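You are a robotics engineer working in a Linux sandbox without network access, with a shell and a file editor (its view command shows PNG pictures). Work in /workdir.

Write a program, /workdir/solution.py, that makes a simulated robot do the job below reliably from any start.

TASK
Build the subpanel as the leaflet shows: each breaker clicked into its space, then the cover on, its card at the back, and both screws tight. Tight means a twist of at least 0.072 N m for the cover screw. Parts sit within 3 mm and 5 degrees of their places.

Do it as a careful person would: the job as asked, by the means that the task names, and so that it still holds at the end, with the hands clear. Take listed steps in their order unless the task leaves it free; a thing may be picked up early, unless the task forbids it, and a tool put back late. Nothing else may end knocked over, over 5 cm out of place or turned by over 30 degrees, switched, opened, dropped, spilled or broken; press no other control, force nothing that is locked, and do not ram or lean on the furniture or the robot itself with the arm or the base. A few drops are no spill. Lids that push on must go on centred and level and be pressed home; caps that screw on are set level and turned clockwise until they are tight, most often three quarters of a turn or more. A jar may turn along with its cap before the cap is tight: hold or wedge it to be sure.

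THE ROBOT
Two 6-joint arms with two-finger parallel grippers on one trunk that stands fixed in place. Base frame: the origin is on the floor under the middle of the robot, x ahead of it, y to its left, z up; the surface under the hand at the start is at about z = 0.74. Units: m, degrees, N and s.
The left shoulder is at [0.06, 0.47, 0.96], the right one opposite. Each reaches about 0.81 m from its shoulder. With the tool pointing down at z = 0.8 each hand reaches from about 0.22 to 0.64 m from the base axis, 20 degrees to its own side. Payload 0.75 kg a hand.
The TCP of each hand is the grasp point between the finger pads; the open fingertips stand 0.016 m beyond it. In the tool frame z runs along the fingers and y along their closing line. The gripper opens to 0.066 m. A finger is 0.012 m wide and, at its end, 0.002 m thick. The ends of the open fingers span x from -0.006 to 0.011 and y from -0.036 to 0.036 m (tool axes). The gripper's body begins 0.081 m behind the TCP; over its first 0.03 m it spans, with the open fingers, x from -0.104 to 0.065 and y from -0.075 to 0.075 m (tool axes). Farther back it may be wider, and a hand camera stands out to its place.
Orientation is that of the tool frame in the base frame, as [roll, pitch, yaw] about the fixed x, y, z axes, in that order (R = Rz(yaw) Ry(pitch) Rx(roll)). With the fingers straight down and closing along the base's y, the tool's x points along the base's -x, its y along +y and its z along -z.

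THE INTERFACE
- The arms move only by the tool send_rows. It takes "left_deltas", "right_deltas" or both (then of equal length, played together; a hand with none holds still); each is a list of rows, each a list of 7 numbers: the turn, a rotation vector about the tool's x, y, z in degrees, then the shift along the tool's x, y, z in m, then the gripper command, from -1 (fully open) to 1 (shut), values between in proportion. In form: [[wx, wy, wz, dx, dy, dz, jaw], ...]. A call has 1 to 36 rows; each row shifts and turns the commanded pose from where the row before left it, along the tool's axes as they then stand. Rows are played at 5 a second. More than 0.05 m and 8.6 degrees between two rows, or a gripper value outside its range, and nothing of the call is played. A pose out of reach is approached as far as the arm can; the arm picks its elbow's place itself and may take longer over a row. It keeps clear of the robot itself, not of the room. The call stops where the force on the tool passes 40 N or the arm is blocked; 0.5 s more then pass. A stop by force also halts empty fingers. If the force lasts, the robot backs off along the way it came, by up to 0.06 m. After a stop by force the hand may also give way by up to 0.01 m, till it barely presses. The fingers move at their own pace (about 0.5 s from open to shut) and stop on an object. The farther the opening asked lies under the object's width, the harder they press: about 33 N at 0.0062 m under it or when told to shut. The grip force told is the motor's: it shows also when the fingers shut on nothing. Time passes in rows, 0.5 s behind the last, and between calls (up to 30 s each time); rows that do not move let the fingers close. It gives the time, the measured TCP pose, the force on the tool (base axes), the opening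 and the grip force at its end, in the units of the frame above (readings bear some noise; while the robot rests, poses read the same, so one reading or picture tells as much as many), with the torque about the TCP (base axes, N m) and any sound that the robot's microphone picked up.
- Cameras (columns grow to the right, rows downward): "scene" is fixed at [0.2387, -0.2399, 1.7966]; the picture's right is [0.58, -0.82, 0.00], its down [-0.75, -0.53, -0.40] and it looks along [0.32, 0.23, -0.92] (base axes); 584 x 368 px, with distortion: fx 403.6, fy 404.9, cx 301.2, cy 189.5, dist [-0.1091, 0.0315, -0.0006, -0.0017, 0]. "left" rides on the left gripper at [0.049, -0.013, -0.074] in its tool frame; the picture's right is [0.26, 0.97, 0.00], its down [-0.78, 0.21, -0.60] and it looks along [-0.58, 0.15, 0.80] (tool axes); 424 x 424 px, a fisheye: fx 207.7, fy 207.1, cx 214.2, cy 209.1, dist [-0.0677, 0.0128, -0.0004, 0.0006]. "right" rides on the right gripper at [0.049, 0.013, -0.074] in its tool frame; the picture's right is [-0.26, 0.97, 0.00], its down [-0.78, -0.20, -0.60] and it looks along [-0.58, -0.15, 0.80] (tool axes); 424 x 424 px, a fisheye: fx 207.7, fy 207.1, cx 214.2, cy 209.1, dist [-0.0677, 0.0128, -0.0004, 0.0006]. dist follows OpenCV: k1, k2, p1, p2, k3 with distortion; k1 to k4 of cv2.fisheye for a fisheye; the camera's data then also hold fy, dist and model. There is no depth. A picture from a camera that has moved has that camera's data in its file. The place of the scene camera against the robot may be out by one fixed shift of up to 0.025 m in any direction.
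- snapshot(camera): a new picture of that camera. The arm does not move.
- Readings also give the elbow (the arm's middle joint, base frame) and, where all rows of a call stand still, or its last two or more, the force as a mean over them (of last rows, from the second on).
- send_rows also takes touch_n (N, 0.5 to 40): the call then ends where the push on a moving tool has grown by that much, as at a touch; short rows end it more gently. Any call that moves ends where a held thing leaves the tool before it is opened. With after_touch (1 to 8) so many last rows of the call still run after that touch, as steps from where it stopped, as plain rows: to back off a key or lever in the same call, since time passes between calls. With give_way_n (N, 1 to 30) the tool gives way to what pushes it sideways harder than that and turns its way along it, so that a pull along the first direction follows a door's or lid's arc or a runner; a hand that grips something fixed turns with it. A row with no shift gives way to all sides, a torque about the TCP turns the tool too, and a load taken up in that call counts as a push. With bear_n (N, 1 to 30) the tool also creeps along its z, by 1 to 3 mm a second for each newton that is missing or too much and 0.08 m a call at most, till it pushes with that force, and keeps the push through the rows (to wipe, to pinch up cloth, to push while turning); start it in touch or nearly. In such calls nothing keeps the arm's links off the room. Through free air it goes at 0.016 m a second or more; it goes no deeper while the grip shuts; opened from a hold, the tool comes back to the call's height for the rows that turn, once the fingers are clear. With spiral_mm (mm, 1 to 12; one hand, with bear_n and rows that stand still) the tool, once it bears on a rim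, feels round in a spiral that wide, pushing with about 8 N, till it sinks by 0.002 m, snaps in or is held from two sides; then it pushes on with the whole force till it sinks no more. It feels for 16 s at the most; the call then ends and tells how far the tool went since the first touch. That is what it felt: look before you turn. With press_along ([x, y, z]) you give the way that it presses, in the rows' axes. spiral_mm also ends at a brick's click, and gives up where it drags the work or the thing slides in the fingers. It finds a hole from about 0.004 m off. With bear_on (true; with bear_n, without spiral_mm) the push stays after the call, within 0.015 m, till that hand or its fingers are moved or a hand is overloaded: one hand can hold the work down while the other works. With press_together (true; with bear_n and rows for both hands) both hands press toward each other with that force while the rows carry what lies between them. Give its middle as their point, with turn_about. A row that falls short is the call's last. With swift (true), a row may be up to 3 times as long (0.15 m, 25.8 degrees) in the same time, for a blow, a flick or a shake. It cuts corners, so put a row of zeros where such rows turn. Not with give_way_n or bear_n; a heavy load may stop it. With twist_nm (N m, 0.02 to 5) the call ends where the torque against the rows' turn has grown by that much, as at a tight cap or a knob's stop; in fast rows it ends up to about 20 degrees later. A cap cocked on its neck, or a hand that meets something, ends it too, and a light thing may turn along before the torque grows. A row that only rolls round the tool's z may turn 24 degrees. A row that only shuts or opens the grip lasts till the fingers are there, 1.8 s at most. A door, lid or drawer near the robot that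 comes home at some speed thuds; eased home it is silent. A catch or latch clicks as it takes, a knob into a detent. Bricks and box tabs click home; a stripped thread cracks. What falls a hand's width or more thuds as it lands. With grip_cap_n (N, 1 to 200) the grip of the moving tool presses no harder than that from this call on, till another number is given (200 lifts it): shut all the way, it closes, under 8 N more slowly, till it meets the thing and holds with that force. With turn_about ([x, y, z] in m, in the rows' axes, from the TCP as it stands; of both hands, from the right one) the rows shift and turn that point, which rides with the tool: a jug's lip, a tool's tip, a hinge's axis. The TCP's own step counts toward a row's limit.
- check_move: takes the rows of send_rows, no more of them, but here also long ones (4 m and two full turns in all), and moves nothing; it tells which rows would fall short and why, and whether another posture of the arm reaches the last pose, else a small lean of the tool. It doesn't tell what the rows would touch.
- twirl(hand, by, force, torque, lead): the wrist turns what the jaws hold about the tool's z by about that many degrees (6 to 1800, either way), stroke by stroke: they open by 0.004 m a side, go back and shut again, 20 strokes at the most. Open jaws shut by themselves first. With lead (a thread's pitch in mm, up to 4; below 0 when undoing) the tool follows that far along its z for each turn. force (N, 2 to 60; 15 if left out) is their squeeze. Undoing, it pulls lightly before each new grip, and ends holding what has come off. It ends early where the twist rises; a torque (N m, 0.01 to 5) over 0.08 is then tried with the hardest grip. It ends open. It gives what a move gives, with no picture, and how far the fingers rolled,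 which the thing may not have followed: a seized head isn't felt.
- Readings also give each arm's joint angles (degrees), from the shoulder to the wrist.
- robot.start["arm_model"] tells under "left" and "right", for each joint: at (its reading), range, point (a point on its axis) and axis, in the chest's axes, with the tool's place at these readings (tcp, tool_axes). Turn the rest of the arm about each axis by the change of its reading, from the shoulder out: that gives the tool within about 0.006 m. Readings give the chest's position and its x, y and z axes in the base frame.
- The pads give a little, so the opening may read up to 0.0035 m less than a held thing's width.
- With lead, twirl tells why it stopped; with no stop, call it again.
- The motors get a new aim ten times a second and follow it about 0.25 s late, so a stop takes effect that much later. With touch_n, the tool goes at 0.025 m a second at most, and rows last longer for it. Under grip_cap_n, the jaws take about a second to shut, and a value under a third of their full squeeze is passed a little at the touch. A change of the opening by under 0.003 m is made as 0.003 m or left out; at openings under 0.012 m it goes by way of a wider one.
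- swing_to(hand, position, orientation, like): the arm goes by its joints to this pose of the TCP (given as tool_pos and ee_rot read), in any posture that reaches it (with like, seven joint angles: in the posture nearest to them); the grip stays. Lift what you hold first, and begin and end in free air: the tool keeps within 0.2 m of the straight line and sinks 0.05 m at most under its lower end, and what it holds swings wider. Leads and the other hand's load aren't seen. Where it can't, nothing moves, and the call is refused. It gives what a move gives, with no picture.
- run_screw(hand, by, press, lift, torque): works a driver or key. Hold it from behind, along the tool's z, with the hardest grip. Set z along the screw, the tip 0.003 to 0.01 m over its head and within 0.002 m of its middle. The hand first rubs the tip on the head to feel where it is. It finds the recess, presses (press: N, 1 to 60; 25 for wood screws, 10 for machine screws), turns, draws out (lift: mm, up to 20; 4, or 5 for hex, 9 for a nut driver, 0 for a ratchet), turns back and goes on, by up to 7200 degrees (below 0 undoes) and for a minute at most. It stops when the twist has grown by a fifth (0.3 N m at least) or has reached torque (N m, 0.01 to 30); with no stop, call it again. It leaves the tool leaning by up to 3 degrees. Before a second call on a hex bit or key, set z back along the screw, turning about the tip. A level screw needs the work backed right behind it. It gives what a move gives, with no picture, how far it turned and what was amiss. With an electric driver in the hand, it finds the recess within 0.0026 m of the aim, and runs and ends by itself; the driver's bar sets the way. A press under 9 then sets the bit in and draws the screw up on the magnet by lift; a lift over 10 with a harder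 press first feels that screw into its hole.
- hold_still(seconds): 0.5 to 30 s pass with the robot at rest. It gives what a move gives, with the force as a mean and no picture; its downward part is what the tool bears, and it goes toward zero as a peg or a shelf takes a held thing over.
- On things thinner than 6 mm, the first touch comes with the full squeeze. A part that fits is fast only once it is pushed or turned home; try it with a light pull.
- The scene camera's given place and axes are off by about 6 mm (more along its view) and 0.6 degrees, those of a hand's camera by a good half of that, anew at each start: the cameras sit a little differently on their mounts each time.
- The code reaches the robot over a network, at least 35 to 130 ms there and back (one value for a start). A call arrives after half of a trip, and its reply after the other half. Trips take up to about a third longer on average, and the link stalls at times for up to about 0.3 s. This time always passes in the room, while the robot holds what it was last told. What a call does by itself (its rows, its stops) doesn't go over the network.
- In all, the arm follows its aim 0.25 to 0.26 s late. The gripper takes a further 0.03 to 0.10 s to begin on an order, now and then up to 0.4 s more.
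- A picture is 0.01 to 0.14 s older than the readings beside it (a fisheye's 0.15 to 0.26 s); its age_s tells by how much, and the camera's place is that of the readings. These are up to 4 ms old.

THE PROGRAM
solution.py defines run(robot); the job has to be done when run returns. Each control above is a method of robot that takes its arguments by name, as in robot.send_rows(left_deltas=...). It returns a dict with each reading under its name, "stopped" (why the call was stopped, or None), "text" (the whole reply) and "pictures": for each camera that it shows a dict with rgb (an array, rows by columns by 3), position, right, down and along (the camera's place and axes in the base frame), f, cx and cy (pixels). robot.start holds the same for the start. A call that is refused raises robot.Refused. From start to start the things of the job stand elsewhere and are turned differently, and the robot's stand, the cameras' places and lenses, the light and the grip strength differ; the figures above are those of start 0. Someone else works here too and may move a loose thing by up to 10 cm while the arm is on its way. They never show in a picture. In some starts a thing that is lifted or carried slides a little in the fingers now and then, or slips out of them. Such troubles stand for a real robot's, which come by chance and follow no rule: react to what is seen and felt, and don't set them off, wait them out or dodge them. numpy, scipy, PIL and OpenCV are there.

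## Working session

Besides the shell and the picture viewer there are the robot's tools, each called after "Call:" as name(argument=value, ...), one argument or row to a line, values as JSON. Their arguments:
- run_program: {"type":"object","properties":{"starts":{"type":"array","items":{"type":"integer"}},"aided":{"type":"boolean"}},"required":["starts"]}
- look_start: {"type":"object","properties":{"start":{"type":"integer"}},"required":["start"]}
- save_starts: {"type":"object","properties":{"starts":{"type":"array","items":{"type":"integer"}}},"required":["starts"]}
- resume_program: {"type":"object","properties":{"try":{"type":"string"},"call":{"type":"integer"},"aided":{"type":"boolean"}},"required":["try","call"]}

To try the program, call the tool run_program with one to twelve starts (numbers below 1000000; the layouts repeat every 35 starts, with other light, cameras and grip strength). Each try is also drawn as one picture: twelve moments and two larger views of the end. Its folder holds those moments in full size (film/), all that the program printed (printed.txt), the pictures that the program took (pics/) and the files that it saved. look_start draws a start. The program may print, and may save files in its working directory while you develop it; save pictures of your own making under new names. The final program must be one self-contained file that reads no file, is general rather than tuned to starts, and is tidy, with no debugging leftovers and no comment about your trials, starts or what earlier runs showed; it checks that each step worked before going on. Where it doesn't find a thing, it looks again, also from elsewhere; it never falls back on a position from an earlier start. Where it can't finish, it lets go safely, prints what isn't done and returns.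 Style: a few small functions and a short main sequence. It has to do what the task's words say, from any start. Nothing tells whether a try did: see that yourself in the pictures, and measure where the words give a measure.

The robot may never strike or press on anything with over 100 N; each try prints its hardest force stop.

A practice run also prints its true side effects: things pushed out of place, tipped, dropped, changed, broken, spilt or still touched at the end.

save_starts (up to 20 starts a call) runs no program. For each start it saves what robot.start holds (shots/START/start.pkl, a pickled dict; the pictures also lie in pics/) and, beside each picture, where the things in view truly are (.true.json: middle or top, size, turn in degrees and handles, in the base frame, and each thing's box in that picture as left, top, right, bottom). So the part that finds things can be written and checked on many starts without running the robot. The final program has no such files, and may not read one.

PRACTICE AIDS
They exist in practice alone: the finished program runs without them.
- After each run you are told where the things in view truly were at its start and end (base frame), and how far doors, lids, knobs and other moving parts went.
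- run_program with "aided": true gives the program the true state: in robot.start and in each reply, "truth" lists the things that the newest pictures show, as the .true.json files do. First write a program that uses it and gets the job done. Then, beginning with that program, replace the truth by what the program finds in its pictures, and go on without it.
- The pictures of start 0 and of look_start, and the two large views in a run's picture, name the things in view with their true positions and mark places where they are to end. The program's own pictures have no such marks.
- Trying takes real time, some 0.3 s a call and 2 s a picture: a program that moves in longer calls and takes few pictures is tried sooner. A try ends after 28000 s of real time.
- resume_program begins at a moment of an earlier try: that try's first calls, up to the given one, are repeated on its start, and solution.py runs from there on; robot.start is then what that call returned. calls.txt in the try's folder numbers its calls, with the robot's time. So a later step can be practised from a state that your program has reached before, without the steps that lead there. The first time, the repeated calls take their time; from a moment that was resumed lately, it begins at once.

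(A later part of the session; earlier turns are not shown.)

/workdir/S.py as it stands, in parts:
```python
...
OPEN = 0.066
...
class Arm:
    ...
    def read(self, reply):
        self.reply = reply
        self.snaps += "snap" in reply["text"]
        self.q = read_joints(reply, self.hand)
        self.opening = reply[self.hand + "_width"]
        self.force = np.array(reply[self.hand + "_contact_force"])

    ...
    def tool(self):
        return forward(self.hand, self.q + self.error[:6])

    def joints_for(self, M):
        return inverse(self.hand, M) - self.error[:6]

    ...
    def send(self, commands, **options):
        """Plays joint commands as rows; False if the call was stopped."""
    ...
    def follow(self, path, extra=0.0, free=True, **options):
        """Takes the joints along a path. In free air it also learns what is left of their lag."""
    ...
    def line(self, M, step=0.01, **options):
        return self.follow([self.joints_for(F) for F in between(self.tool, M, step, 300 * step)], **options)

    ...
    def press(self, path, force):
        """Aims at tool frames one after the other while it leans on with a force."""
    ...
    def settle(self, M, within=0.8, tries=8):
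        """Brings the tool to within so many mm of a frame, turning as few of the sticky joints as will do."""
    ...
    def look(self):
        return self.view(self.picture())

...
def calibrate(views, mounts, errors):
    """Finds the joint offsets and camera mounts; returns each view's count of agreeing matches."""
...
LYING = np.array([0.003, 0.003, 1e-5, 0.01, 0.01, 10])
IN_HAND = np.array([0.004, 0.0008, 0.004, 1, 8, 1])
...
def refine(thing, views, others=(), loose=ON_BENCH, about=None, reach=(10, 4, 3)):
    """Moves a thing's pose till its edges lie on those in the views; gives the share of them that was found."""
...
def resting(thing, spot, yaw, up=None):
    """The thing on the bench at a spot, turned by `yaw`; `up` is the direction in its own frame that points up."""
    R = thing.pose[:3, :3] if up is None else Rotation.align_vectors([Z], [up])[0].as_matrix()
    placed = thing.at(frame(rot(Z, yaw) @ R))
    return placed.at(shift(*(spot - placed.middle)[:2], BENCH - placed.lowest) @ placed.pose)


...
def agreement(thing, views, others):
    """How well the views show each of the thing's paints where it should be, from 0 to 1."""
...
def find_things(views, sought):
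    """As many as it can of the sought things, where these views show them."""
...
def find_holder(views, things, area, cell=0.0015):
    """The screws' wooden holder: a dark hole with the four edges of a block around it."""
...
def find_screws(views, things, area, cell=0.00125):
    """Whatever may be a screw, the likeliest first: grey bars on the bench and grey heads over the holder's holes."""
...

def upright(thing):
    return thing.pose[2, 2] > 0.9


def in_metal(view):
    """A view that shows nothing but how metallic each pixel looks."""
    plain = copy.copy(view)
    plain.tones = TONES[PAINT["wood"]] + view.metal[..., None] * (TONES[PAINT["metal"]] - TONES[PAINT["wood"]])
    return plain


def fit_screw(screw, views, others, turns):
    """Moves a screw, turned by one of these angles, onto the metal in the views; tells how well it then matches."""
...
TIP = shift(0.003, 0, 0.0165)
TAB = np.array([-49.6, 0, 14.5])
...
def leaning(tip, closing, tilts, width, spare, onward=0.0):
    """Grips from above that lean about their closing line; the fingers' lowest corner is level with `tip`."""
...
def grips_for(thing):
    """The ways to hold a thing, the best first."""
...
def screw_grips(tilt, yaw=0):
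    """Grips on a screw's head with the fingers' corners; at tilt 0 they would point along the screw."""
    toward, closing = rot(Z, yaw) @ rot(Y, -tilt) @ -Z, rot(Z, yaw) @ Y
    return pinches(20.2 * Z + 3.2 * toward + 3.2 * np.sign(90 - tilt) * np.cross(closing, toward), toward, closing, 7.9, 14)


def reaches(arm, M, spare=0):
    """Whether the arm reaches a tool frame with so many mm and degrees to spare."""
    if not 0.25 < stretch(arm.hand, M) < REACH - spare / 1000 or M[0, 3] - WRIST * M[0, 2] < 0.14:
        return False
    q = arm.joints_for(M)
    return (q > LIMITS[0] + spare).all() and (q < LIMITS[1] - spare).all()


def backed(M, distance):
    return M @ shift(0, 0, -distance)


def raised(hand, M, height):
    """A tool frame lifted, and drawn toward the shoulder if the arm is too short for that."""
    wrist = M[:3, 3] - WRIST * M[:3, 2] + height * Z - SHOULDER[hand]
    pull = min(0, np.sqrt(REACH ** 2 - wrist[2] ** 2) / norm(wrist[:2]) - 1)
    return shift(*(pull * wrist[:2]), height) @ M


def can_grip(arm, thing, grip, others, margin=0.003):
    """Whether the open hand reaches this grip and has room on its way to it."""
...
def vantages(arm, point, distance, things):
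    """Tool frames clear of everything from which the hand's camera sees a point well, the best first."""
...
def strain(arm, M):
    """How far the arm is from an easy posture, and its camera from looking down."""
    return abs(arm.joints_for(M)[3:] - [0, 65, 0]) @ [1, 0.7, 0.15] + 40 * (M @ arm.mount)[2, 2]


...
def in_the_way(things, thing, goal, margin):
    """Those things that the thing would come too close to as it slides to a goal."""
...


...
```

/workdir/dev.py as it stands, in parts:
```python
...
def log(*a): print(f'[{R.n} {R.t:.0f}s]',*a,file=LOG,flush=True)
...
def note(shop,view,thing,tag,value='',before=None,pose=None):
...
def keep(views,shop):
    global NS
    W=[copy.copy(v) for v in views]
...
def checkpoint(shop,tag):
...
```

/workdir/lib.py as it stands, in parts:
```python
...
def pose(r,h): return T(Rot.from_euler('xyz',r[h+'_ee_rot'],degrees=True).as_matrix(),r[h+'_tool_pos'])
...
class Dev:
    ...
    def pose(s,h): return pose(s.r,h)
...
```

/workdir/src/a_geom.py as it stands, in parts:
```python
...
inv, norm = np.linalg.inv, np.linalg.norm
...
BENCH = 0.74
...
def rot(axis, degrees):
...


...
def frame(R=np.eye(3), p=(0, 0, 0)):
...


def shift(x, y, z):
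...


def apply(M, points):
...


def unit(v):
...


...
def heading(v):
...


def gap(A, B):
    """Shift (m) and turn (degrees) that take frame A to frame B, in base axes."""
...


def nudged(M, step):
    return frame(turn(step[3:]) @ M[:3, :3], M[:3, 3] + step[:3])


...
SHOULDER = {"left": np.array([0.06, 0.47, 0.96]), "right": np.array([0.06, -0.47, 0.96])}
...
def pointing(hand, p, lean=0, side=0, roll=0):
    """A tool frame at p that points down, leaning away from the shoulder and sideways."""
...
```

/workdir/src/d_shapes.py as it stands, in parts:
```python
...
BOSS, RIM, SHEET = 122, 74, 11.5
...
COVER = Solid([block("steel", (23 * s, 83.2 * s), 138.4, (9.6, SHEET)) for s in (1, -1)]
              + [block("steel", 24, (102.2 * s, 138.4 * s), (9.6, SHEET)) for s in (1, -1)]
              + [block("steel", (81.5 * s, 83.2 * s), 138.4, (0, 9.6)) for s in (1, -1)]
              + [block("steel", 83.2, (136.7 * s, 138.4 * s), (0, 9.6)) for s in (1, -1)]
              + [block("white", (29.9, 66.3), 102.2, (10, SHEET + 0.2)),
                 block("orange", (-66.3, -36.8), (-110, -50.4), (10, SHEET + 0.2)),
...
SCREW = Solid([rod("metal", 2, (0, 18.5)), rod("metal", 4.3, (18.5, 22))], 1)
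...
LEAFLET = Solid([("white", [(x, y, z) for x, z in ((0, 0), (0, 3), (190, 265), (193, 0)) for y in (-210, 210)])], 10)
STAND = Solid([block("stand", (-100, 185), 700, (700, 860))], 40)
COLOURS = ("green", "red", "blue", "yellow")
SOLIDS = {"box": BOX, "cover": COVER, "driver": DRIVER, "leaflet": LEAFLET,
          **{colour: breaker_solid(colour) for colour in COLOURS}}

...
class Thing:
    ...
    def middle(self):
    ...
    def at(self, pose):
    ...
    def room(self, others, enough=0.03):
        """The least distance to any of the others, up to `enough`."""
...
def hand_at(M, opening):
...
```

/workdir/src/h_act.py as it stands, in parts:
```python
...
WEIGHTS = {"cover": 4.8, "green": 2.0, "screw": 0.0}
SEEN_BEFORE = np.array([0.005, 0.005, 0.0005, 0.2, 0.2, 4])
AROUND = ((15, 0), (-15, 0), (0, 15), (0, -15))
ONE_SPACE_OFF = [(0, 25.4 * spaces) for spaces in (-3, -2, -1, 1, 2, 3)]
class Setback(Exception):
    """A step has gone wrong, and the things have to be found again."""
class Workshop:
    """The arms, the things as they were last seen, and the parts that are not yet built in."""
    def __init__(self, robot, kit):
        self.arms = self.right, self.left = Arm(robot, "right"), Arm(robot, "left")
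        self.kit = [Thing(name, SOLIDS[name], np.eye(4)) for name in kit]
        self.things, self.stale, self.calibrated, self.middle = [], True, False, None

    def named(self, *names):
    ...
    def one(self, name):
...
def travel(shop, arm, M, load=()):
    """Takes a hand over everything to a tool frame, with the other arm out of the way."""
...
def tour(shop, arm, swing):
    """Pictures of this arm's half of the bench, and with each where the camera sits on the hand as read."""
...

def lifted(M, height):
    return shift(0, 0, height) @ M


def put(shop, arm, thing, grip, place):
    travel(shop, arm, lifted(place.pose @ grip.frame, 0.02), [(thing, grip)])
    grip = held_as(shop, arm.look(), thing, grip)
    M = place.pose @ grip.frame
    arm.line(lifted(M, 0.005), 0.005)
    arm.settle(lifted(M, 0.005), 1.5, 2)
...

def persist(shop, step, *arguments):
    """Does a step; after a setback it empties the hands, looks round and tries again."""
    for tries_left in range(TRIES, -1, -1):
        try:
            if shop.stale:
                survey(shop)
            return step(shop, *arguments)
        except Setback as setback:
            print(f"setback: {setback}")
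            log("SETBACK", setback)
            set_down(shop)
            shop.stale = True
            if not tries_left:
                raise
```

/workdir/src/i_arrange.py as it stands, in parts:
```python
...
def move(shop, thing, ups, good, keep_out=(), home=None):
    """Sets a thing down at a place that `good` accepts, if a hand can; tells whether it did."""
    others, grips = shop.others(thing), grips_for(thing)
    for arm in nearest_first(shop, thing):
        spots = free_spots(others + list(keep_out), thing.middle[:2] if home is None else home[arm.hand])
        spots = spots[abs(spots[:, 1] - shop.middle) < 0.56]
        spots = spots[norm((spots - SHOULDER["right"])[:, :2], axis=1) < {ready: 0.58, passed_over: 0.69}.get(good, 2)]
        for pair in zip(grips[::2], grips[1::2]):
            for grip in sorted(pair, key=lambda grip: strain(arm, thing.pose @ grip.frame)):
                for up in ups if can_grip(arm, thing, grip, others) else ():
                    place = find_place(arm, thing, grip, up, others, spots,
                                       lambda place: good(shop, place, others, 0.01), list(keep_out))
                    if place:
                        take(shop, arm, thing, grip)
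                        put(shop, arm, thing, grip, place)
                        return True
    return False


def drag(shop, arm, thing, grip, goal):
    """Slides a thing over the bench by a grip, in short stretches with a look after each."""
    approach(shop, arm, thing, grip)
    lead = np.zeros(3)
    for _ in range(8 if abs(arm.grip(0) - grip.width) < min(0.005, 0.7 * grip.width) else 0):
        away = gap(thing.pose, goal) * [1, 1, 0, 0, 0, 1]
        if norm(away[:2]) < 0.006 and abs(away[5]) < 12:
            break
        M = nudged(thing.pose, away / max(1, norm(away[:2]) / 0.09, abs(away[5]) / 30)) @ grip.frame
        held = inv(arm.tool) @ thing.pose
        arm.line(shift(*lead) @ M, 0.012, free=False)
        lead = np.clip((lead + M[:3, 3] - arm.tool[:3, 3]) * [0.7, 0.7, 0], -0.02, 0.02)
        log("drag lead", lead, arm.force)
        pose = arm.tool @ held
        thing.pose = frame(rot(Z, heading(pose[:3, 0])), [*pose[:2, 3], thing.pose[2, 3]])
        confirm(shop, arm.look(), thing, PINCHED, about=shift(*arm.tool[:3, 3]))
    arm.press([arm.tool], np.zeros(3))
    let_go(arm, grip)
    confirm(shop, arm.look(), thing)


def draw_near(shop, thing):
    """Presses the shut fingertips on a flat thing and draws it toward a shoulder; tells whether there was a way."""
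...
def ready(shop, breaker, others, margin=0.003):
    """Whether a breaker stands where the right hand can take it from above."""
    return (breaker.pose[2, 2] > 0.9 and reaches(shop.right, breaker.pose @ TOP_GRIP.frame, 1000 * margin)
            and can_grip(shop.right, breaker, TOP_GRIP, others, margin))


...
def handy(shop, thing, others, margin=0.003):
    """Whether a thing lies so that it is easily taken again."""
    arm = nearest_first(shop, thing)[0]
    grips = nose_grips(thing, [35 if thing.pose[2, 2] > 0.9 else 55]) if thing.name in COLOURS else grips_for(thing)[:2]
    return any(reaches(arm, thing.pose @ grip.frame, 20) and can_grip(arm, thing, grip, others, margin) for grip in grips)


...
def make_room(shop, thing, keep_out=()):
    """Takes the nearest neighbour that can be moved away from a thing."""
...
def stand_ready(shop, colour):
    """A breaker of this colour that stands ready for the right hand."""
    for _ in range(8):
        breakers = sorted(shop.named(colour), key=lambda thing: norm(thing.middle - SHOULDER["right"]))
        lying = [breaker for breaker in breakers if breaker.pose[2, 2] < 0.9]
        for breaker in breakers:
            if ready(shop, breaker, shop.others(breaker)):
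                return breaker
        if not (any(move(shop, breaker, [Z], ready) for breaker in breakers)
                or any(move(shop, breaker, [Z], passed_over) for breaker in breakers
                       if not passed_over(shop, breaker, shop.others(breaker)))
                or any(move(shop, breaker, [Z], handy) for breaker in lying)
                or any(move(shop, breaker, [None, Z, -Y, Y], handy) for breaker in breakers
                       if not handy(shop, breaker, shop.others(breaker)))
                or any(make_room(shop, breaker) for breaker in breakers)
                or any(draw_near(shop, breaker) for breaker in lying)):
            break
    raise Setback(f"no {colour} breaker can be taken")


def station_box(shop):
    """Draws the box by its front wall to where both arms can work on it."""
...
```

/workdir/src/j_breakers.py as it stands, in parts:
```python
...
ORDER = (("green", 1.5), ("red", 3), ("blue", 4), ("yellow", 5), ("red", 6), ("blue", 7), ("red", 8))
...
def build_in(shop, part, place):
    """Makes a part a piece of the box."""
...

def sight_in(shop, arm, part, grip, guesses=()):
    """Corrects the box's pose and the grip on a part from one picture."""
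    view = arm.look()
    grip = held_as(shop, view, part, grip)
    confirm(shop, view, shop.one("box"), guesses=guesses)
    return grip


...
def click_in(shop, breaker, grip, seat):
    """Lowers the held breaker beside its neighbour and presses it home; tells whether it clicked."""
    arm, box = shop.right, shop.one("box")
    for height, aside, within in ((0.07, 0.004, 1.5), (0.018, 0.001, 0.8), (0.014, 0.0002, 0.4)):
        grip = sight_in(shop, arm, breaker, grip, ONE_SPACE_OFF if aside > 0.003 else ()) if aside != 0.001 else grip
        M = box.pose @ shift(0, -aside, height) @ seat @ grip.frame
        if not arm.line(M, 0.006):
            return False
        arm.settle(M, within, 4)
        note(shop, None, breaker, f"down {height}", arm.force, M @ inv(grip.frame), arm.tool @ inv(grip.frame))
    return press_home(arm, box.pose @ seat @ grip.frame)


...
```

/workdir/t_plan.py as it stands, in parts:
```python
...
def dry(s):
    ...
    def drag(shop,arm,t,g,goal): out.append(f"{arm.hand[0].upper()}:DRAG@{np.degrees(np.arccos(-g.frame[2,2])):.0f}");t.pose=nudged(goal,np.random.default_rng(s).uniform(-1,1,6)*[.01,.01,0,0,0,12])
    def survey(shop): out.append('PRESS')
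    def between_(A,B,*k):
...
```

```bash
cd /workdir; export OMP_NUM_THREADS=1; python3 - <<'E'
p='src/d_shapes.py';s=open(p).read()
s=s.replace('''"leaflet": LEAFLET,
''','''"leaflet": LEAFLET, "screw": SCREW,
''')
open(p,'w').write(s)

p='src/a_geom.py';s=open(p).read()
s=s.replace('''def nudged(M, step):''','''def lifted(M, height):
    return shift(0, 0, height) @ M


def levelled(M, height):
    return frame(rot(Z, heading(M[:3, 0])), [*M[:2, 3], height])


def nudged(M, step):''')
open(p,'w').write(s)

p='src/h_act.py';s=open(p).read()
s=s.replace('''def lifted(M, height):
    return shift(0, 0, height) @ M


''','')
s=s.replace("self.things, self.stale, self.calibrated, self.middle = [], True, False, None","self.things, self.stale, self.calibrated, self.middle = [], True, False, None\n        self.swings, self.entered = itertools.cycle((0, -12, 8, -5, 4)), set()")
a=s.index('def survey(');b=s.index('def persist(')
s=s[:a]+'''def look_round(shop, point, distance, count):
    """Close views of a point from several sides."""
    views = []
    for arm in sorted(shop.arms, key=lambda arm: norm(point - SHOULDER[arm.hand])):
        for M in itertools.islice(vantages(arm, point, distance, shop.things), 40):
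            toward = unit(point - (M @ arm.mount)[:3, 3])
            if len(views) < count and all(toward @ unit(point - view.camera[:3, 3]) < 0.95 for view in views):
                arm.grip(OPEN)
                travel(shop, arm, M)
                views.append(arm.look())
        if views:
            break
    return views


def inspect(shop, screw):
    """Looks closely at what may be a screw; tells whether it is one."""
    views = look_round(shop, screw.middle, 0.125, 3)
    match = fit_screw(screw, views, shop.things, [0] if upright(screw) else range(0, 360, 10)) if views else 0
    for view in views:
        note(shop, view, screw, "inspect", match)
    return match > 0.35


def survey(shop):
    """Finds everything on the bench, looking again from elsewhere while a part is missing."""
    views, wanted = [], collections.Counter(part.name for part in shop.kit)
    for swing in itertools.islice(shop.swings, 3):
        views += tour(shop, shop.right, swing) + tour(shop, shop.left, swing)
        if not shop.calibrated:
            errors = {arm.hand: arm.error for arm in shop.arms}
            calibrate(views, {arm.hand: arm.mount for arm in shop.arms}, errors)
            shop.right.error, shop.left.error, shop.calibrated = errors["right"], errors["left"], True
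        shop.things = find_things(views, shop.kit) + [Thing("stand", STAND, np.eye(4))]
        if all(len(shop.named(name)) == wanted[name] for name in ("box", "cover", *COLOURS)):
            break
    shop.middle = shop.one("box").middle[1] if shop.middle is None else shop.middle
    shop.things += find_holder(views, shop.things, (0.4, 0.8, shop.middle - 0.55, shop.middle + 0.55))
    for screw in find_screws(views, shop.things, (0.2, 0.82, shop.middle - 0.6, shop.middle + 0.6))[:6]:
        if len(shop.named("screw")) < wanted["screw"] and inspect(shop, screw):
            shop.things.append(screw)
    shop.stale = False
    keep(views, shop)
    log("surveyed", *[(t.name, t.middle.round(3)) for t in shop.things])


def confirm(shop, view, thing, loose=SEEN_BEFORE, guesses=(), about=None):
    """Corrects the pose of a thing that should be in this view; `guesses` are shifts (mm) to try besides."""
    others, best = shop.others(thing), (0.07, None)
    start = levelled(thing.pose, BENCH) if thing.name == "box" else thing.pose
    for number, guess in enumerate([(0, 0), *guesses]):
        option = thing.at(shift(*rot(Z, heading(start[:3, 0])) @ np.r_[guess, 0] / 1000) @ start)
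        if thing.name == "screw":
            match = fit_screw(option, [view], others, (-10, 0, 10)) - 0.25
        else:
            edges = refine(option, [view], others, loose, about, (16, 6, 3))
            match = (edges > 0.3) * edges * agreement(option, [view], others) / (1.15 if number else 1)
        best = max(best, (match, option.pose), key=lambda hit: hit[0])
    before, thing.pose = thing.pose, thing.pose if best[1] is None else best[1]
    note(shop, view, thing, "confirm", best[0], before)
    if best[1] is None:
        raise Setback(f"the {thing.name} is not where it was")


def check_hold(arm, thing, grip):
    if abs(arm.opening - grip.width) > min(0.005, grip.width / 4):
        raise Setback(f"the {thing.name} is not in the fingers")


def held_as(shop, arm, view, thing, grip):
    """The grip as the hand's camera shows it."""
    check_hold(arm, thing, grip)
    thing.pose = before = view.tool @ inv(grip.frame)
    if thing.name == "screw":
        return grip
    match = refine(thing, [view], shop.things, IN_HAND, view.tool @ TIP, (20, 8, 3))
    note(shop, view, thing, "held", match, before)
    thing.pose = thing.pose if match > 0.3 else before
    return grip._replace(frame=inv(thing.pose) @ view.tool)


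def advance(arm, M, step=0.006):
    """Goes straight to a tool frame; if something is in the way it backs off and keeps clear of that frame from then on."""
    start = arm.tool
    if not arm.line(M, step) or norm(gap(arm.tool, M)[:3]) > 0.005:
        log("blocked", gap(arm.tool, M) * [1000, 1000, 1000, 1, 1, 1], arm.force)
        arm.blocked.append(M)
        arm.line(start, free=False)
        raise Setback(f"something is in the {arm.hand} hand's way")


def approach(shop, arm, thing, grip):
    """Brings the open fingers round a thing."""
    arm.grip(grip.opening)
    travel(shop, arm, backed(thing.pose @ grip.frame, 0.035))
    confirm(shop, arm.look(), thing, guesses={"box": ONE_SPACE_OFF, "screw": ()}.get(thing.name, AROUND))
    M = thing.pose @ grip.frame
    advance(arm, backed(M, 0.025))
    advance(arm, lifted(M, 0.002) if thing.name == "screw" else M)
    arm.settle(lifted(M, 0.002) if thing.name == "screw" else M, 1.2, 3)
    if thing.name == "screw":
        arm.press([M] * 2, -1.5 * Z * (not upright(thing)))


def take(shop, arm, thing, grip):
    """Grips a thing; gives the grip as it came out."""
    approach(shop, arm, thing, grip)
    arm.grip(0)
    arm.load, arm.holding = WEIGHTS.get(thing.name, 1.0), (thing, grip, thing.at(thing.pose))
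    note(shop, None, thing, "taken", arm.opening, arm.tool @ inv(grip.frame))
    check_hold(arm, thing, grip)
    if thing.name == "screw":
        view = arm.look()
        thing.pose = before = shift(*-apply(inv(view.tool) @ thing.pose, HEAD)[1] * view.tool[:3, 1]) @ thing.pose
        match = refine(thing, [in_metal(view)], shop.things, LYING * [0.5, 0.5, 1, 1, 1, 1], shift(*apply(thing.pose, HEAD)), (5, 3, 2))
        note(shop, view, thing, "pinched", match, before)
        grip = grip._replace(frame=inv(thing.pose) @ view.tool)
        arm.line(raised(arm.hand, arm.tool, 0.016), 0.004, free=False)
    return grip


def let_go(arm, grip):
    arm.load, arm.holding = 0.0, None
    arm.grip(grip.opening)
    arm.line(backed(arm.tool, 0.035), 0.006, free=False)


def put(shop, arm, thing, grip, place):
    travel(shop, arm, lifted(place.pose @ grip.frame, 0.025), [(thing, grip)])
    grip = held_as(shop, arm, arm.look(), thing, grip)
    M = place.pose @ grip.frame
    advance(arm, lifted(M, 0.005))
    arm.settle(lifted(M, 0.005), 1.5, 2)
    arm.line(lifted(M, -0.0015), 0.002, free=False)
    let_go(arm, grip)
    thing.pose = place.pose
    if thing.name != "screw":
        confirm(shop, arm.look(), thing)
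    elif not inspect(shop, thing):
        raise Setback("the screw has rolled away")


def set_down(shop):
    """Empties both hands: what is still held goes back to where it was taken."""
    for arm in shop.arms:
        if arm.holding:
            with contextlib.suppress(Setback):
                check_hold(arm, *arm.holding[:2])
                put(shop, arm, *arm.holding)
        if arm.holding:
            let_go(arm, arm.holding[1])


'''+s[b:]
s=s.replace('AROUND = (','HEAD = 0.0202 * Z\nAROUND = (')
open(p,'w').write(s)

p='src/i_arrange.py';s=open(p).read()
s=s.replace('''                        take(shop, arm, thing, grip)
                        put(shop, arm, thing, grip, place)''','''                        put(shop, arm, thing, take(shop, arm, thing, grip), place)''')
s=s.replace("if norm(away[:2]) < 0.006 and abs(away[5]) < 12:","if norm(away[:2]) < 0.01 and abs(away[5]) < 12:")
s=s.replace("        thing.pose = frame(rot(Z, heading(pose[:3, 0])), [*pose[:2, 3], thing.pose[2, 3]])\n","        thing.pose = levelled(arm.tool @ held, BENCH)\n").replace("        pose = arm.tool @ held\n","")
s=s.replace("breaker.pose[2, 2] > 0.9","upright(breaker)").replace("thing.pose[2, 2] > 0.9","upright(thing)").replace("breaker.pose[2, 2] < 0.9","not upright(breaker)")
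open(p,'w').write(s)

p='src/j_breakers.py';s=open(p).read()
s=s.replace('''def sight_in(shop, arm, part, grip, guesses=()):''','''def sight_in(shop, arm, part, grip, loose=SEEN_BEFORE, guesses=()):''')
s=s.replace("held_as(shop, view, part, grip)","held_as(shop, arm, view, part, grip)").replace('shop.one("box"), guesses=guesses)','shop.one("box"), loose, guesses)')
s=s.replace("grip, ONE_SPACE_OFF if aside > 0.003 else ())","grip, guesses=ONE_SPACE_OFF if aside > 0.003 else ())")
open(p,'w').write(s)
E
cat > src/k_cover.py <<'E'


# ---------------------------------------------------------------- the cover

LID = shift(0, 0, 0.0645)
UNDER_LOAD = np.array([0.005, 0.005, 0.003, 1, 1, 3])
NUDGES = np.array([(0, 0), (0, 0), (0, 0.5), (0, -0.5), (0.8, 0), (-0.8, 0), (0, 1), (0, -1), (1, 0.5), (-1, -0.5)]) / 1000


def light_enough(shop, cover):
    """Whether the cover lies so near the left shoulder that this can lift it."""
    return norm((cover.middle - SHOULDER["left"])[:2]) < 0.54 or cover.lowest > BENCH + 0.04


def lid_grip(shop, cover, others, margin=0.003):
    """A grip with which the left hand can both take the cover and set it on the box, or None."""
    arm, seat = shop.left, shop.one("box").pose @ LID
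    for grip in leaning(TAB, X, (40, 30), 10.6, 20)[::-1 if FLIP else 1] if light_enough(shop, cover) else ():
        M = seat @ grip.frame
        if (M[1, 2] < 0 and reaches(arm, M, 5) and reaches(arm, lifted(M, 0.04), 5)
                and reaches(arm, cover.pose @ grip.frame, 1000 * margin) and can_grip(arm, cover, grip, others, margin)):
            return grip
    return None


def slide_cover(shop, cover):
    """Slides the cover by its tab toward the left shoulder; tells whether there was a way."""
    arm, others = shop.left, shop.others(cover)
    for spot, grip in itertools.product(((0.47, 0.28), (0.5, 0.36), (0.45, 0.22), (0.54, 0.3)), grips_for(cover)):
        goal = resting(cover, np.r_[spot, 0], 0)
        if (can_grip(arm, cover, grip, others) and can_grip(arm, goal, grip, others, 0.01)
                and not in_the_way(others, cover, goal.pose, 0.01)):
            drag(shop, arm, cover, grip, goal.pose)
            return True
    return False


def fetch_cover(shop):
    """Brings the cover to where it can be lifted onto the box; gives it with the grip for that."""
    for _ in range(6):
        cover = shop.one("cover")
        grip = lid_grip(shop, cover, shop.others(cover))
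        if grip:
            return cover, grip
        if light_enough(shop, cover):
            moved = move(shop, cover, [Z], lid_grip, home={"left": (0.44, 0.3), "right": (0.5, 0)})
        else:
            moved = slide_cover(shop, cover)
        if not (moved or make_room(shop, cover) or draw_near(shop, cover)):
            break
    raise Setback("the cover cannot be taken")


def lower_cover(shop, cover, grip):
    """Taps the held cover on the box till it drops over the rim and the breakers; tells whether it did."""
    arm, box = shop.left, shop.one("box")
    for height in (0.035, 0.016):
        grip = sight_in(shop, arm, cover, grip, UNDER_LOAD)
        advance(arm, lifted(box.pose @ LID @ grip.frame, height))
    for x, y in NUDGES:
        grip = sight_in(shop, arm, cover, grip, UNDER_LOAD)
        M = box.pose @ shift(x, y, 0) @ LID @ grip.frame
        arm.settle(lifted(M, 0.012), 0.4, 5)
        log("hover", gap(M, arm.tool) * [1000, 1000, 1000, 1, 1, 1], arm.force)
        for height in (0.005, 0.001, -0.002):
            arm.line(lifted(M, height), 0.002, free=False)
            log("  tap", height, gap(M, arm.tool) * [1000, 1000, 1000, 1, 1, 1], arm.force)
            if arm.tool[2, 3] - M[2, 3] > height + 0.0035:
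                break
        else:
            return True
        sight_in(shop, arm, cover, grip, UNDER_LOAD)
        log("  rests", gap(box.pose @ LID, cover.pose) * [1000, 1000, 1000, 1, 1, 1])
        arm.line(lifted(M, 0.013), 0.003, free=False)
    return False


def seated(shop, cover):
    """Whether a close look shows the cover down on the box at all four corners."""
    box = shop.one("box")
    views = look_round(shop, apply(box.pose, (0, 0, 0.07)), 0.2, 3)
    box.pose = levelled(box.pose, BENCH)
    cover.pose = box.pose @ LID
    for thing in (cover, box, cover):
        match = refine(thing, views, shop.things, UNDER_LOAD, reach=(10, 4, 3))
    for view in views:
        note(shop, view, cover, "seated", match, box.pose @ LID)
    return abs(apply(inv(box.pose @ LID) @ cover.pose, COVER.corners) - COVER.corners).max() < 0.003


def put_cover_on(shop):
    station_box(shop)
    for _ in range(3):
        cover, grip = fetch_cover(shop)
        box = shop.one("box")
        take(shop, shop.left, cover, grip)
        travel(shop, shop.left, lifted(box.pose @ LID @ grip.frame, 0.055), [(cover, grip)])
        if not lower_cover(shop, cover, grip):
            break
        let_go(shop.left, grip)
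        if seated(shop, cover):
            return build_in(shop, cover, LID)
    raise Setback("the cover does not go down on the box")
E
cat > src/l_screws.py <<'E'


# ---------------------------------------------------------------- the screws

TAPS = np.array([(0, 0), (0.8, 0), (-0.8, 0), (0, 0.9), (0, -0.9), (1.6, 0), (-1.6, 0), (1, 1.5), (-1, -1.5), (-1, 1.5), (1, -1.5)]) / 1000
STROKE = 240


def hole(shop, side):
    """The frame of a screw hole in the cover's face."""
    return shop.one("box").pose @ LID @ shift(0, side * BOSS / 1000, SHEET / 1000)


def facing(shop, grip, side):
    """How to turn a screw held by this grip about the hole's axis so that the right hand can put it in, or None."""
    arm, options = shop.right, []
    for yaw in range(0, 360, 10):
        M = hole(shop, side) @ frame(rot(Z, yaw)) @ grip.frame
        if (reaches(arm, lifted(M, 0.03), 10) and reaches(arm, lifted(M, -0.01), 10)
                and hand_at(lifted(M, -0.005), 0.022).room(shop.named("box", "stand", "leaflet"), 0.004) >= 0.004):
            options.append((abs(arm.joints_for(M)[3:] - [0, 65, 0]) @ [0.5, 0.7, 0.3], yaw))
    return frame(rot(Z, min(options)[1])) if options else None


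def screw_grip(shop, screw, others, margin=0.003):
    """A grip from which the right hand's camera looks along the screw, or None."""
    grips = [grip for grip in (grips_for(screw) if upright(screw) else screw_grips(48))[1::2]
             if reaches(shop.right, screw.pose @ grip.frame, 1000 * margin) and can_grip(shop.right, screw, grip, others, margin)]
    return min(grips, key=lambda grip: strain(shop.right, screw.pose @ grip.frame), default=None)


def fetch_screw(shop):
    """A screw that lies fit to be taken, with the grip for it."""
    for _ in range(6):
        screws = shop.named("screw")
        for screw in screws:
            grip = screw_grip(shop, screw, shop.others(screw))
            if grip:
                return screw, grip
        if not (any(move(shop, screw, [None], screw_grip, home={"left": (0.5, 0), "right": (0.46, -0.42)}) for screw in screws)
                or any(make_room(shop, screw) for screw in screws)):
            break
    raise Setback("no screw can be taken")


def tap_in(arm, M):
    """Lowers a held screw on its hole and sweeps its tip about while it sinks; tells whether it went in."""
    def depth():
        return M[2, 3] - arm.tool[2, 3]
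    arm.line(lifted(M, 0.002), 0.002, free=False)
    arm.settle(lifted(M, 0.002), 0.5, 3)
    log("hover", gap(M, arm.tool) * [1000, 1000, 1000, 1, 1, 1], arm.force)
    for aim in (0.002, 0.004, 0.006, 0.008):
        arm.line(lifted(M, -aim), 0.001, free=False)
        if depth() < aim - 0.001:
            arm.send([arm.command + [0, 0, 0, 0, 0, 4 * np.sin(np.radians(angle))] for angle in range(30, 391, 30) if angle < 390])
        log("  tap", aim, gap(M, arm.tool) * [1000, 1000, 1000, 1, 1, 1], arm.force)
        if depth() < aim - 0.0025:
            break
    return depth() > 0.0055


def enter_screw(shop, side):
    arm, (screw, grip) = shop.right, fetch_screw(shop)
    grip = take(shop, arm, screw, grip)
    about = facing(shop, grip, side)
    if about is None:
        raise Setback("the hand does not reach the screw hole")
    if side > 0:
        travel(shop, arm, shift(0.15, 0, 0.03) @ hole(shop, side) @ about @ grip.frame, [(screw, grip)])
    travel(shop, arm, lifted(hole(shop, side) @ about @ grip.frame, 0.02), [(screw, grip)])
    for number, (along, across) in enumerate(TAPS):
        for height in (0.008, 0.004) if number == 0 else ():
            sight_in(shop, arm, screw, grip)
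            advance(arm, lifted(hole(shop, side) @ about @ grip.frame, height), 0.004)
        M = hole(shop, side) @ about @ grip.frame
        onward = unit(M[:3, 2] * [1, 1, 0])
        M = shift(*along * onward + across * np.cross(Z, onward)) @ M
        if tap_in(arm, M):
            let_go(arm, grip)
            note(shop, arm.look(), screw.at(hole(shop, side) @ shift(0, 0, -0.011)), "entered")
            shop.things.remove(screw)
            shop.kit.remove(next(part for part in shop.kit if part.name == "screw"))
            return shop.entered.add(side)
        arm.line(lifted(arm.tool, M[2, 3] + 0.004 - arm.tool[2, 3]), 0.002, free=False)
        check_hold(arm, screw, grip)
    raise Setback("the screw does not find its hole")


def stroke(arm, M):
    """Grips a screw's head, turns it clockwise and lets go; gives the angle turned till the twist was reached, if it was."""
    arm.line(M, 0.02)
    arm.settle(M, 0.8, 3)
    start, roll = arm.q[5], np.eye(6)[5]
    a = gap(M, arm.tool)
    if abs(arm.grip(0) - 0.0075) > 0.002:
        arm.grip(0.02)
        raise Setback("the screw is not in its hole")
    b, w = gap(M, arm.tool), arm.opening
    tight = not arm.send([arm.command + roll * angle for angle in range(40, STROKE + 1, 40)], twist_nm=0.09)
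    log("stroke", (a[:3] * 1000).round(1), (b[:3] * 1000).round(1), w, round(arm.q[5] - start), tight, (gap(M, arm.tool)[:3] * 1000).round(1), arm.opening, arm.force, arm.reply[arm.hand + "_torque"])
    arm.grip(0.02)
    return arm.q[5] - start if tight else None


def tighten_screw(shop, side):
    arm, box = shop.left if side > 0 else shop.right, shop.one("box")

    def over(height):
        return pointing(arm.hand, hole(shop, side)[:3, 3] + (0.0175 + height) * Z, roll=-STROKE / 2)
    arm.grip(0.02)
    travel(shop, arm, over(0.03))
    confirm(shop, arm.look(), box)
    advance(arm, over(0.01))
    stops = 0
    for count in range(20):
        if count % 3 == 0:
            confirm(shop, arm.look(), box)
        turned = stroke(arm, over(0))
        arm.follow([arm.q - np.eye(6)[5] * angle for angle in np.linspace(0, arm.q[5] - arm.joints_for(over(0))[5], 8)[1:]])
        stops = stops + 1 if turned is not None and turned < 60 else 0
        if stops == 3:
            break
    arm.line(over(0.04))
    note(shop, arm.look(), Thing("screw", SCREW, hole(shop, side) @ shift(0, 0, -0.0185)), "tight")
    if stops < 3:
        raise Setback("the screw does not get tight")
E
sed -i 's/^LID = shift(0, 0, 0.0645)/FLIP = False\nLID = shift(0, 0, 0.0645)/' src/k_cover.py
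python3 build.py; cat > solution.py <<'E'
import sys; sys.path.insert(0,'/workdir')
from dev import *
KIT=("box","cover","leaflet","driver","screw","screw")+tuple(c for c,_ in ORDER)
@guarded
def run(robot):
    shop=Workshop(robot,KIT)
    persist(shop,station_box);checkpoint(shop,'station')
    for c,s in ORDER:
        persist(shop,insert_breaker,c,s);checkpoint(shop,f'b{s}')
    persist(shop,put_cover_on);checkpoint(shop,'cover')
    for side in(-1,1): persist(shop,enter_screw,side);checkpoint(shop,f'in{side}')
    for side in(-1,1): persist(shop,tighten_screw,side);checkpoint(shop,f'tight{side}')
E
cat t_plan.py
```

```text
"""planner dry run on found layouts"""
import S,sys,time,pickle
from gt import *
from top import top
class FA(Arm):
    def __init__(s,h,m,e): s.hand,s.mount,s.error=h,m,e
def dry(s):
    V,m,err,T=data(s);shop=Workshop.__new__(Workshop);shop.arms=shop.right,shop.left=[FA(h,m[h],err[h]) for h in('right','left')]
    shop.things=gt(s,'found')+[Thing('stand',STAND,np.eye(4))];d=shop.one('driver');d.pose=shift(0,0,BENCH-d.lowest-.001)@d.pose@shift(0,0,.003);shop.middle=shop.one('box').middle[1];out=[];ims=[top(shop.things,200,str(s))]
    def take(shop,arm,t,g): return g
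    def put(shop,arm,t,g,p):
        out.append(f"{arm.hand[0].upper()}:{t.name[:3]}{'/' if p.pose[2,2]>.9 else '_'}{round(g.width*1e3)}@{np.degrees(np.arccos(np.clip(-g.frame[2,2],-1,1))):.0f}");t.pose=p.pose
    def drag(shop,arm,t,g,goal): out.append(f"{arm.hand[0].upper()}:DRAG@{np.degrees(np.arccos(-g.frame[2,2])):.0f}");t.pose=nudged(goal,np.random.default_rng(s).uniform(-1,1,6)*[.01,.01,0,0,0,12])
    def survey(shop): out.append('PRESS')
    def between_(A,B,*k):
        if k==(.006,): g=S._t;g.pose=B@inv(A)@g.pose
        return between(A,B,*k)
    def dn(shop,t): S._t=t;return draw_near(shop,t)
    FA.press=FA.grip=FA.line=FA.follow=lambda *a,**k:True;FA.tool=np.eye(4)+np.eye(4,k=3)*.5
    S.survey,S.between,S.draw_near,S.travel=survey,between_,dn,lambda*a:0
    S.take,S.put,S.drag=take,put,drag;t0=time.time()
    try:
        station_box(shop);ims.append(top(shop.things,200))
        for c,sp in ORDER: b=stand_ready(shop,c);shop.things.remove(b);out.append('+')
    except Setback as e: out.append('FAIL '+str(e));ims.append(top(shop.things,300,f'{s} fail'))
    print(s,f'{time.time()-t0:.0f}s',*out,flush=True);return ims
if __name__=='__main__':
    np.seterr(all='ignore')
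    ims=[]
    for s in map(int,sys.argv[2:]): ims+=dry(s)
    sheet([i for i in ims if len(i)>200] or ims,3,sys.argv[1])
```

```bash
cd /workdir && ls && wc -l src/*.py && cat solution.py && cat dev.py && cat build.py
```

```text
S.py
__pycache__
build.py
dev.py
dims.py
ds.py
dv.py
errfit.py
errfit2.py
ex.py
gt.py
layouts.py
lg.sh
lib.py
log.txt
mont.py
pics
plan_all.sh
runs
sd.py
sfm.py
shots
solution.py
src
start0
survey_only.py
sv.py
t1.py
t2.py
t_cal.py
t_conf.py
t_find.py
t_h.py
t_l.py
t_lag.py
t_plan.py
t_s.py
t_why.py
top.py
tr.py
up.py
v
vw.py
zv.py
  194 src/a_geom.py
  153 src/b_arm.py
  113 src/c_calib.py
  151 src/d_shapes.py
   84 src/e_fit.py
  225 src/f_find.py
  175 src/g_plan.py
  247 src/h_act.py
  160 src/i_arrange.py
   67 src/j_breakers.py
  104 src/k_cover.py
  127 src/l_screws.py
    7 src/z_dev.py
 1807 total
import sys; sys.path.insert(0,'/workdir')
from dev import *
KIT=("box","cover","leaflet","driver","screw","screw")+tuple(c for c,_ in ORDER)
@guarded
def run(robot):
    shop=Workshop(robot,KIT)
    persist(shop,station_box);checkpoint(shop,'station')
    for c,s in ORDER:
        persist(shop,insert_breaker,c,s);checkpoint(shop,f'b{s}')
    persist(shop,put_cover_on);checkpoint(shop,'cover')
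    for side in(-1,1): persist(shop,enter_screw,side);checkpoint(shop,f'in{side}')
    for side in(-1,1): persist(shop,tighten_screw,side);checkpoint(shop,f'tight{side}')
"""dev harness: logging, checkpoints, resume"""
import S,pickle,os,time,traceback,copy
from S import *
np.set_printoptions(precision=4,suppress=True,linewidth=200)
MM=np.array([1000,1000,1000,1,1,1])
class Counting:
    def __init__(s,r): s._r=r;s.n=0;s.start=r.start;s.Refused=r.Refused;s.t=0;s.truth=[];s.seen={}
    def __getattr__(s,k):
        f=getattr(s._r,k)
        def g(**a):
            s.n+=1;r=f(**a);s.t=r.get('t',s.t)
            pickle.dump((s.n,k,a,{x:y for x,y in r.items() if x not in('pictures','truth')},[(x.hand,x.command) for x in ARMS]),TR);TR.flush()
            if k=='snapshot': s.truth=r.get('truth',[]);s.seen.update({(t['name'],tuple(t['centre'])):t for t in s.truth})
            elif r.get('stopped') or 'heard' in r['text'] or 'out of reach' in r['text']:
                log('   !!',k,r.get('stopped') or '',*[l[:150] for l in r['text'].split('\n') if 'heard' in l or 'out of reach' in l])
            return r
        return g
ARMS=[];TR=None;R=None;LOG=None;VS=None;NV=0
def log(*a): print(f'[{R.n} {R.t:.0f}s]',*a,file=LOG,flush=True)
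def g1(A,B): return (gap(A,B)*MM).round(1)
def note(shop,view,thing,tag,value='',before=None,pose=None):
    global NV
    pose=thing.pose if pose is None and thing is not None else pose;ex=[]
    if view is not None:
        v=copy.copy(view);v.__dict__.pop('tones',0);v.__dict__.pop('clear',0)
        v.tag=f'{NV} {tag} {thing.name if thing else ""}';v.things=([thing.at(thing.pose)] if thing else [])+[o.at(o.pose) for o in shop.things if o is not thing];v.truth=R.truth
        v.things=[(t.name,t.pose,None if t.solid in S.SOLIDS.values() or t.name in('screw','holder','stand') else t.solid.parts) for t in v.things]
        pickle.dump(v,VS);VS.flush();ex.append(f'v{NV}');NV+=1
        if thing is not None and R.truth:
            t=min(R.truth,key=lambda t:norm(t['centre']-thing.middle));ex.append(f"truth {t['name']} {((t['centre']-thing.middle)*1e3).round(1)} tilt {t['tilt']}")
    log(tag,thing.name if thing else '',np.round(value,4) if not isinstance(value,str) else value,'' if before is None else g1(before,pose),*ex)
NS=0
def keep(views,shop):
    global NS
    W=[copy.copy(v) for v in views]
    for v in W: v.__dict__.pop('tones',0);v.__dict__.pop('clear',0)
    pickle.dump((W,{a.hand:a.mount for a in shop.arms},{a.hand:a.error for a in shop.arms},list(R.seen.values()),shop.things,shop.kit),open(f'survey{NS}.pkl','wb'));NS+=1;R.seen={}
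    ARMS[:]=shop.arms
def checkpoint(shop,tag):
    for a in shop.arms: a.robot=None
    pickle.dump((R.n,shop),open(f'cp_{tag}.pkl','wb'));log('CHECKPOINT',tag)
    for a in shop.arms: a.robot=R
def restore(path):
    n,shop=pickle.load(open(f'/workdir/runs/{path}.pkl','rb'))
    for a in shop.arms: a.robot=R
    for t in shop.things+shop.kit:
        for s in list(S.SOLIDS.values())+[S.SCREW,S.HOLDER,S.STAND]:
            if len(s.parts)==len(t.solid.parts) and [p for p,_ in s.parts]==[p for p,_ in t.solid.parts]: t.solid=s
    ARMS[:]=shop.arms
    return shop
def begin(robot):
    global R,LOG,VS,TR
    TR=open('trace.pk','wb')
    R=Counting(robot);LOG=open('log.txt','w');VS=open('views.pk','wb');S.note=note;S.checkpoint=checkpoint;S.log=log;S.keep=keep
    return R
def guarded(f):
    def run(robot):
        try: f(begin(robot))
        except Exception as e: log(traceback.format_exc());print('EXC',repr(e)[:200])
        print('calls',R.n,'t',round(R.t),'cpu',round(time.process_time()))
    return run
import glob,sys
src=''.join(open(f).read() for f in sorted(glob.glob('/workdir/src/*.py')))
open('/workdir/S.py','w').write(src)
```

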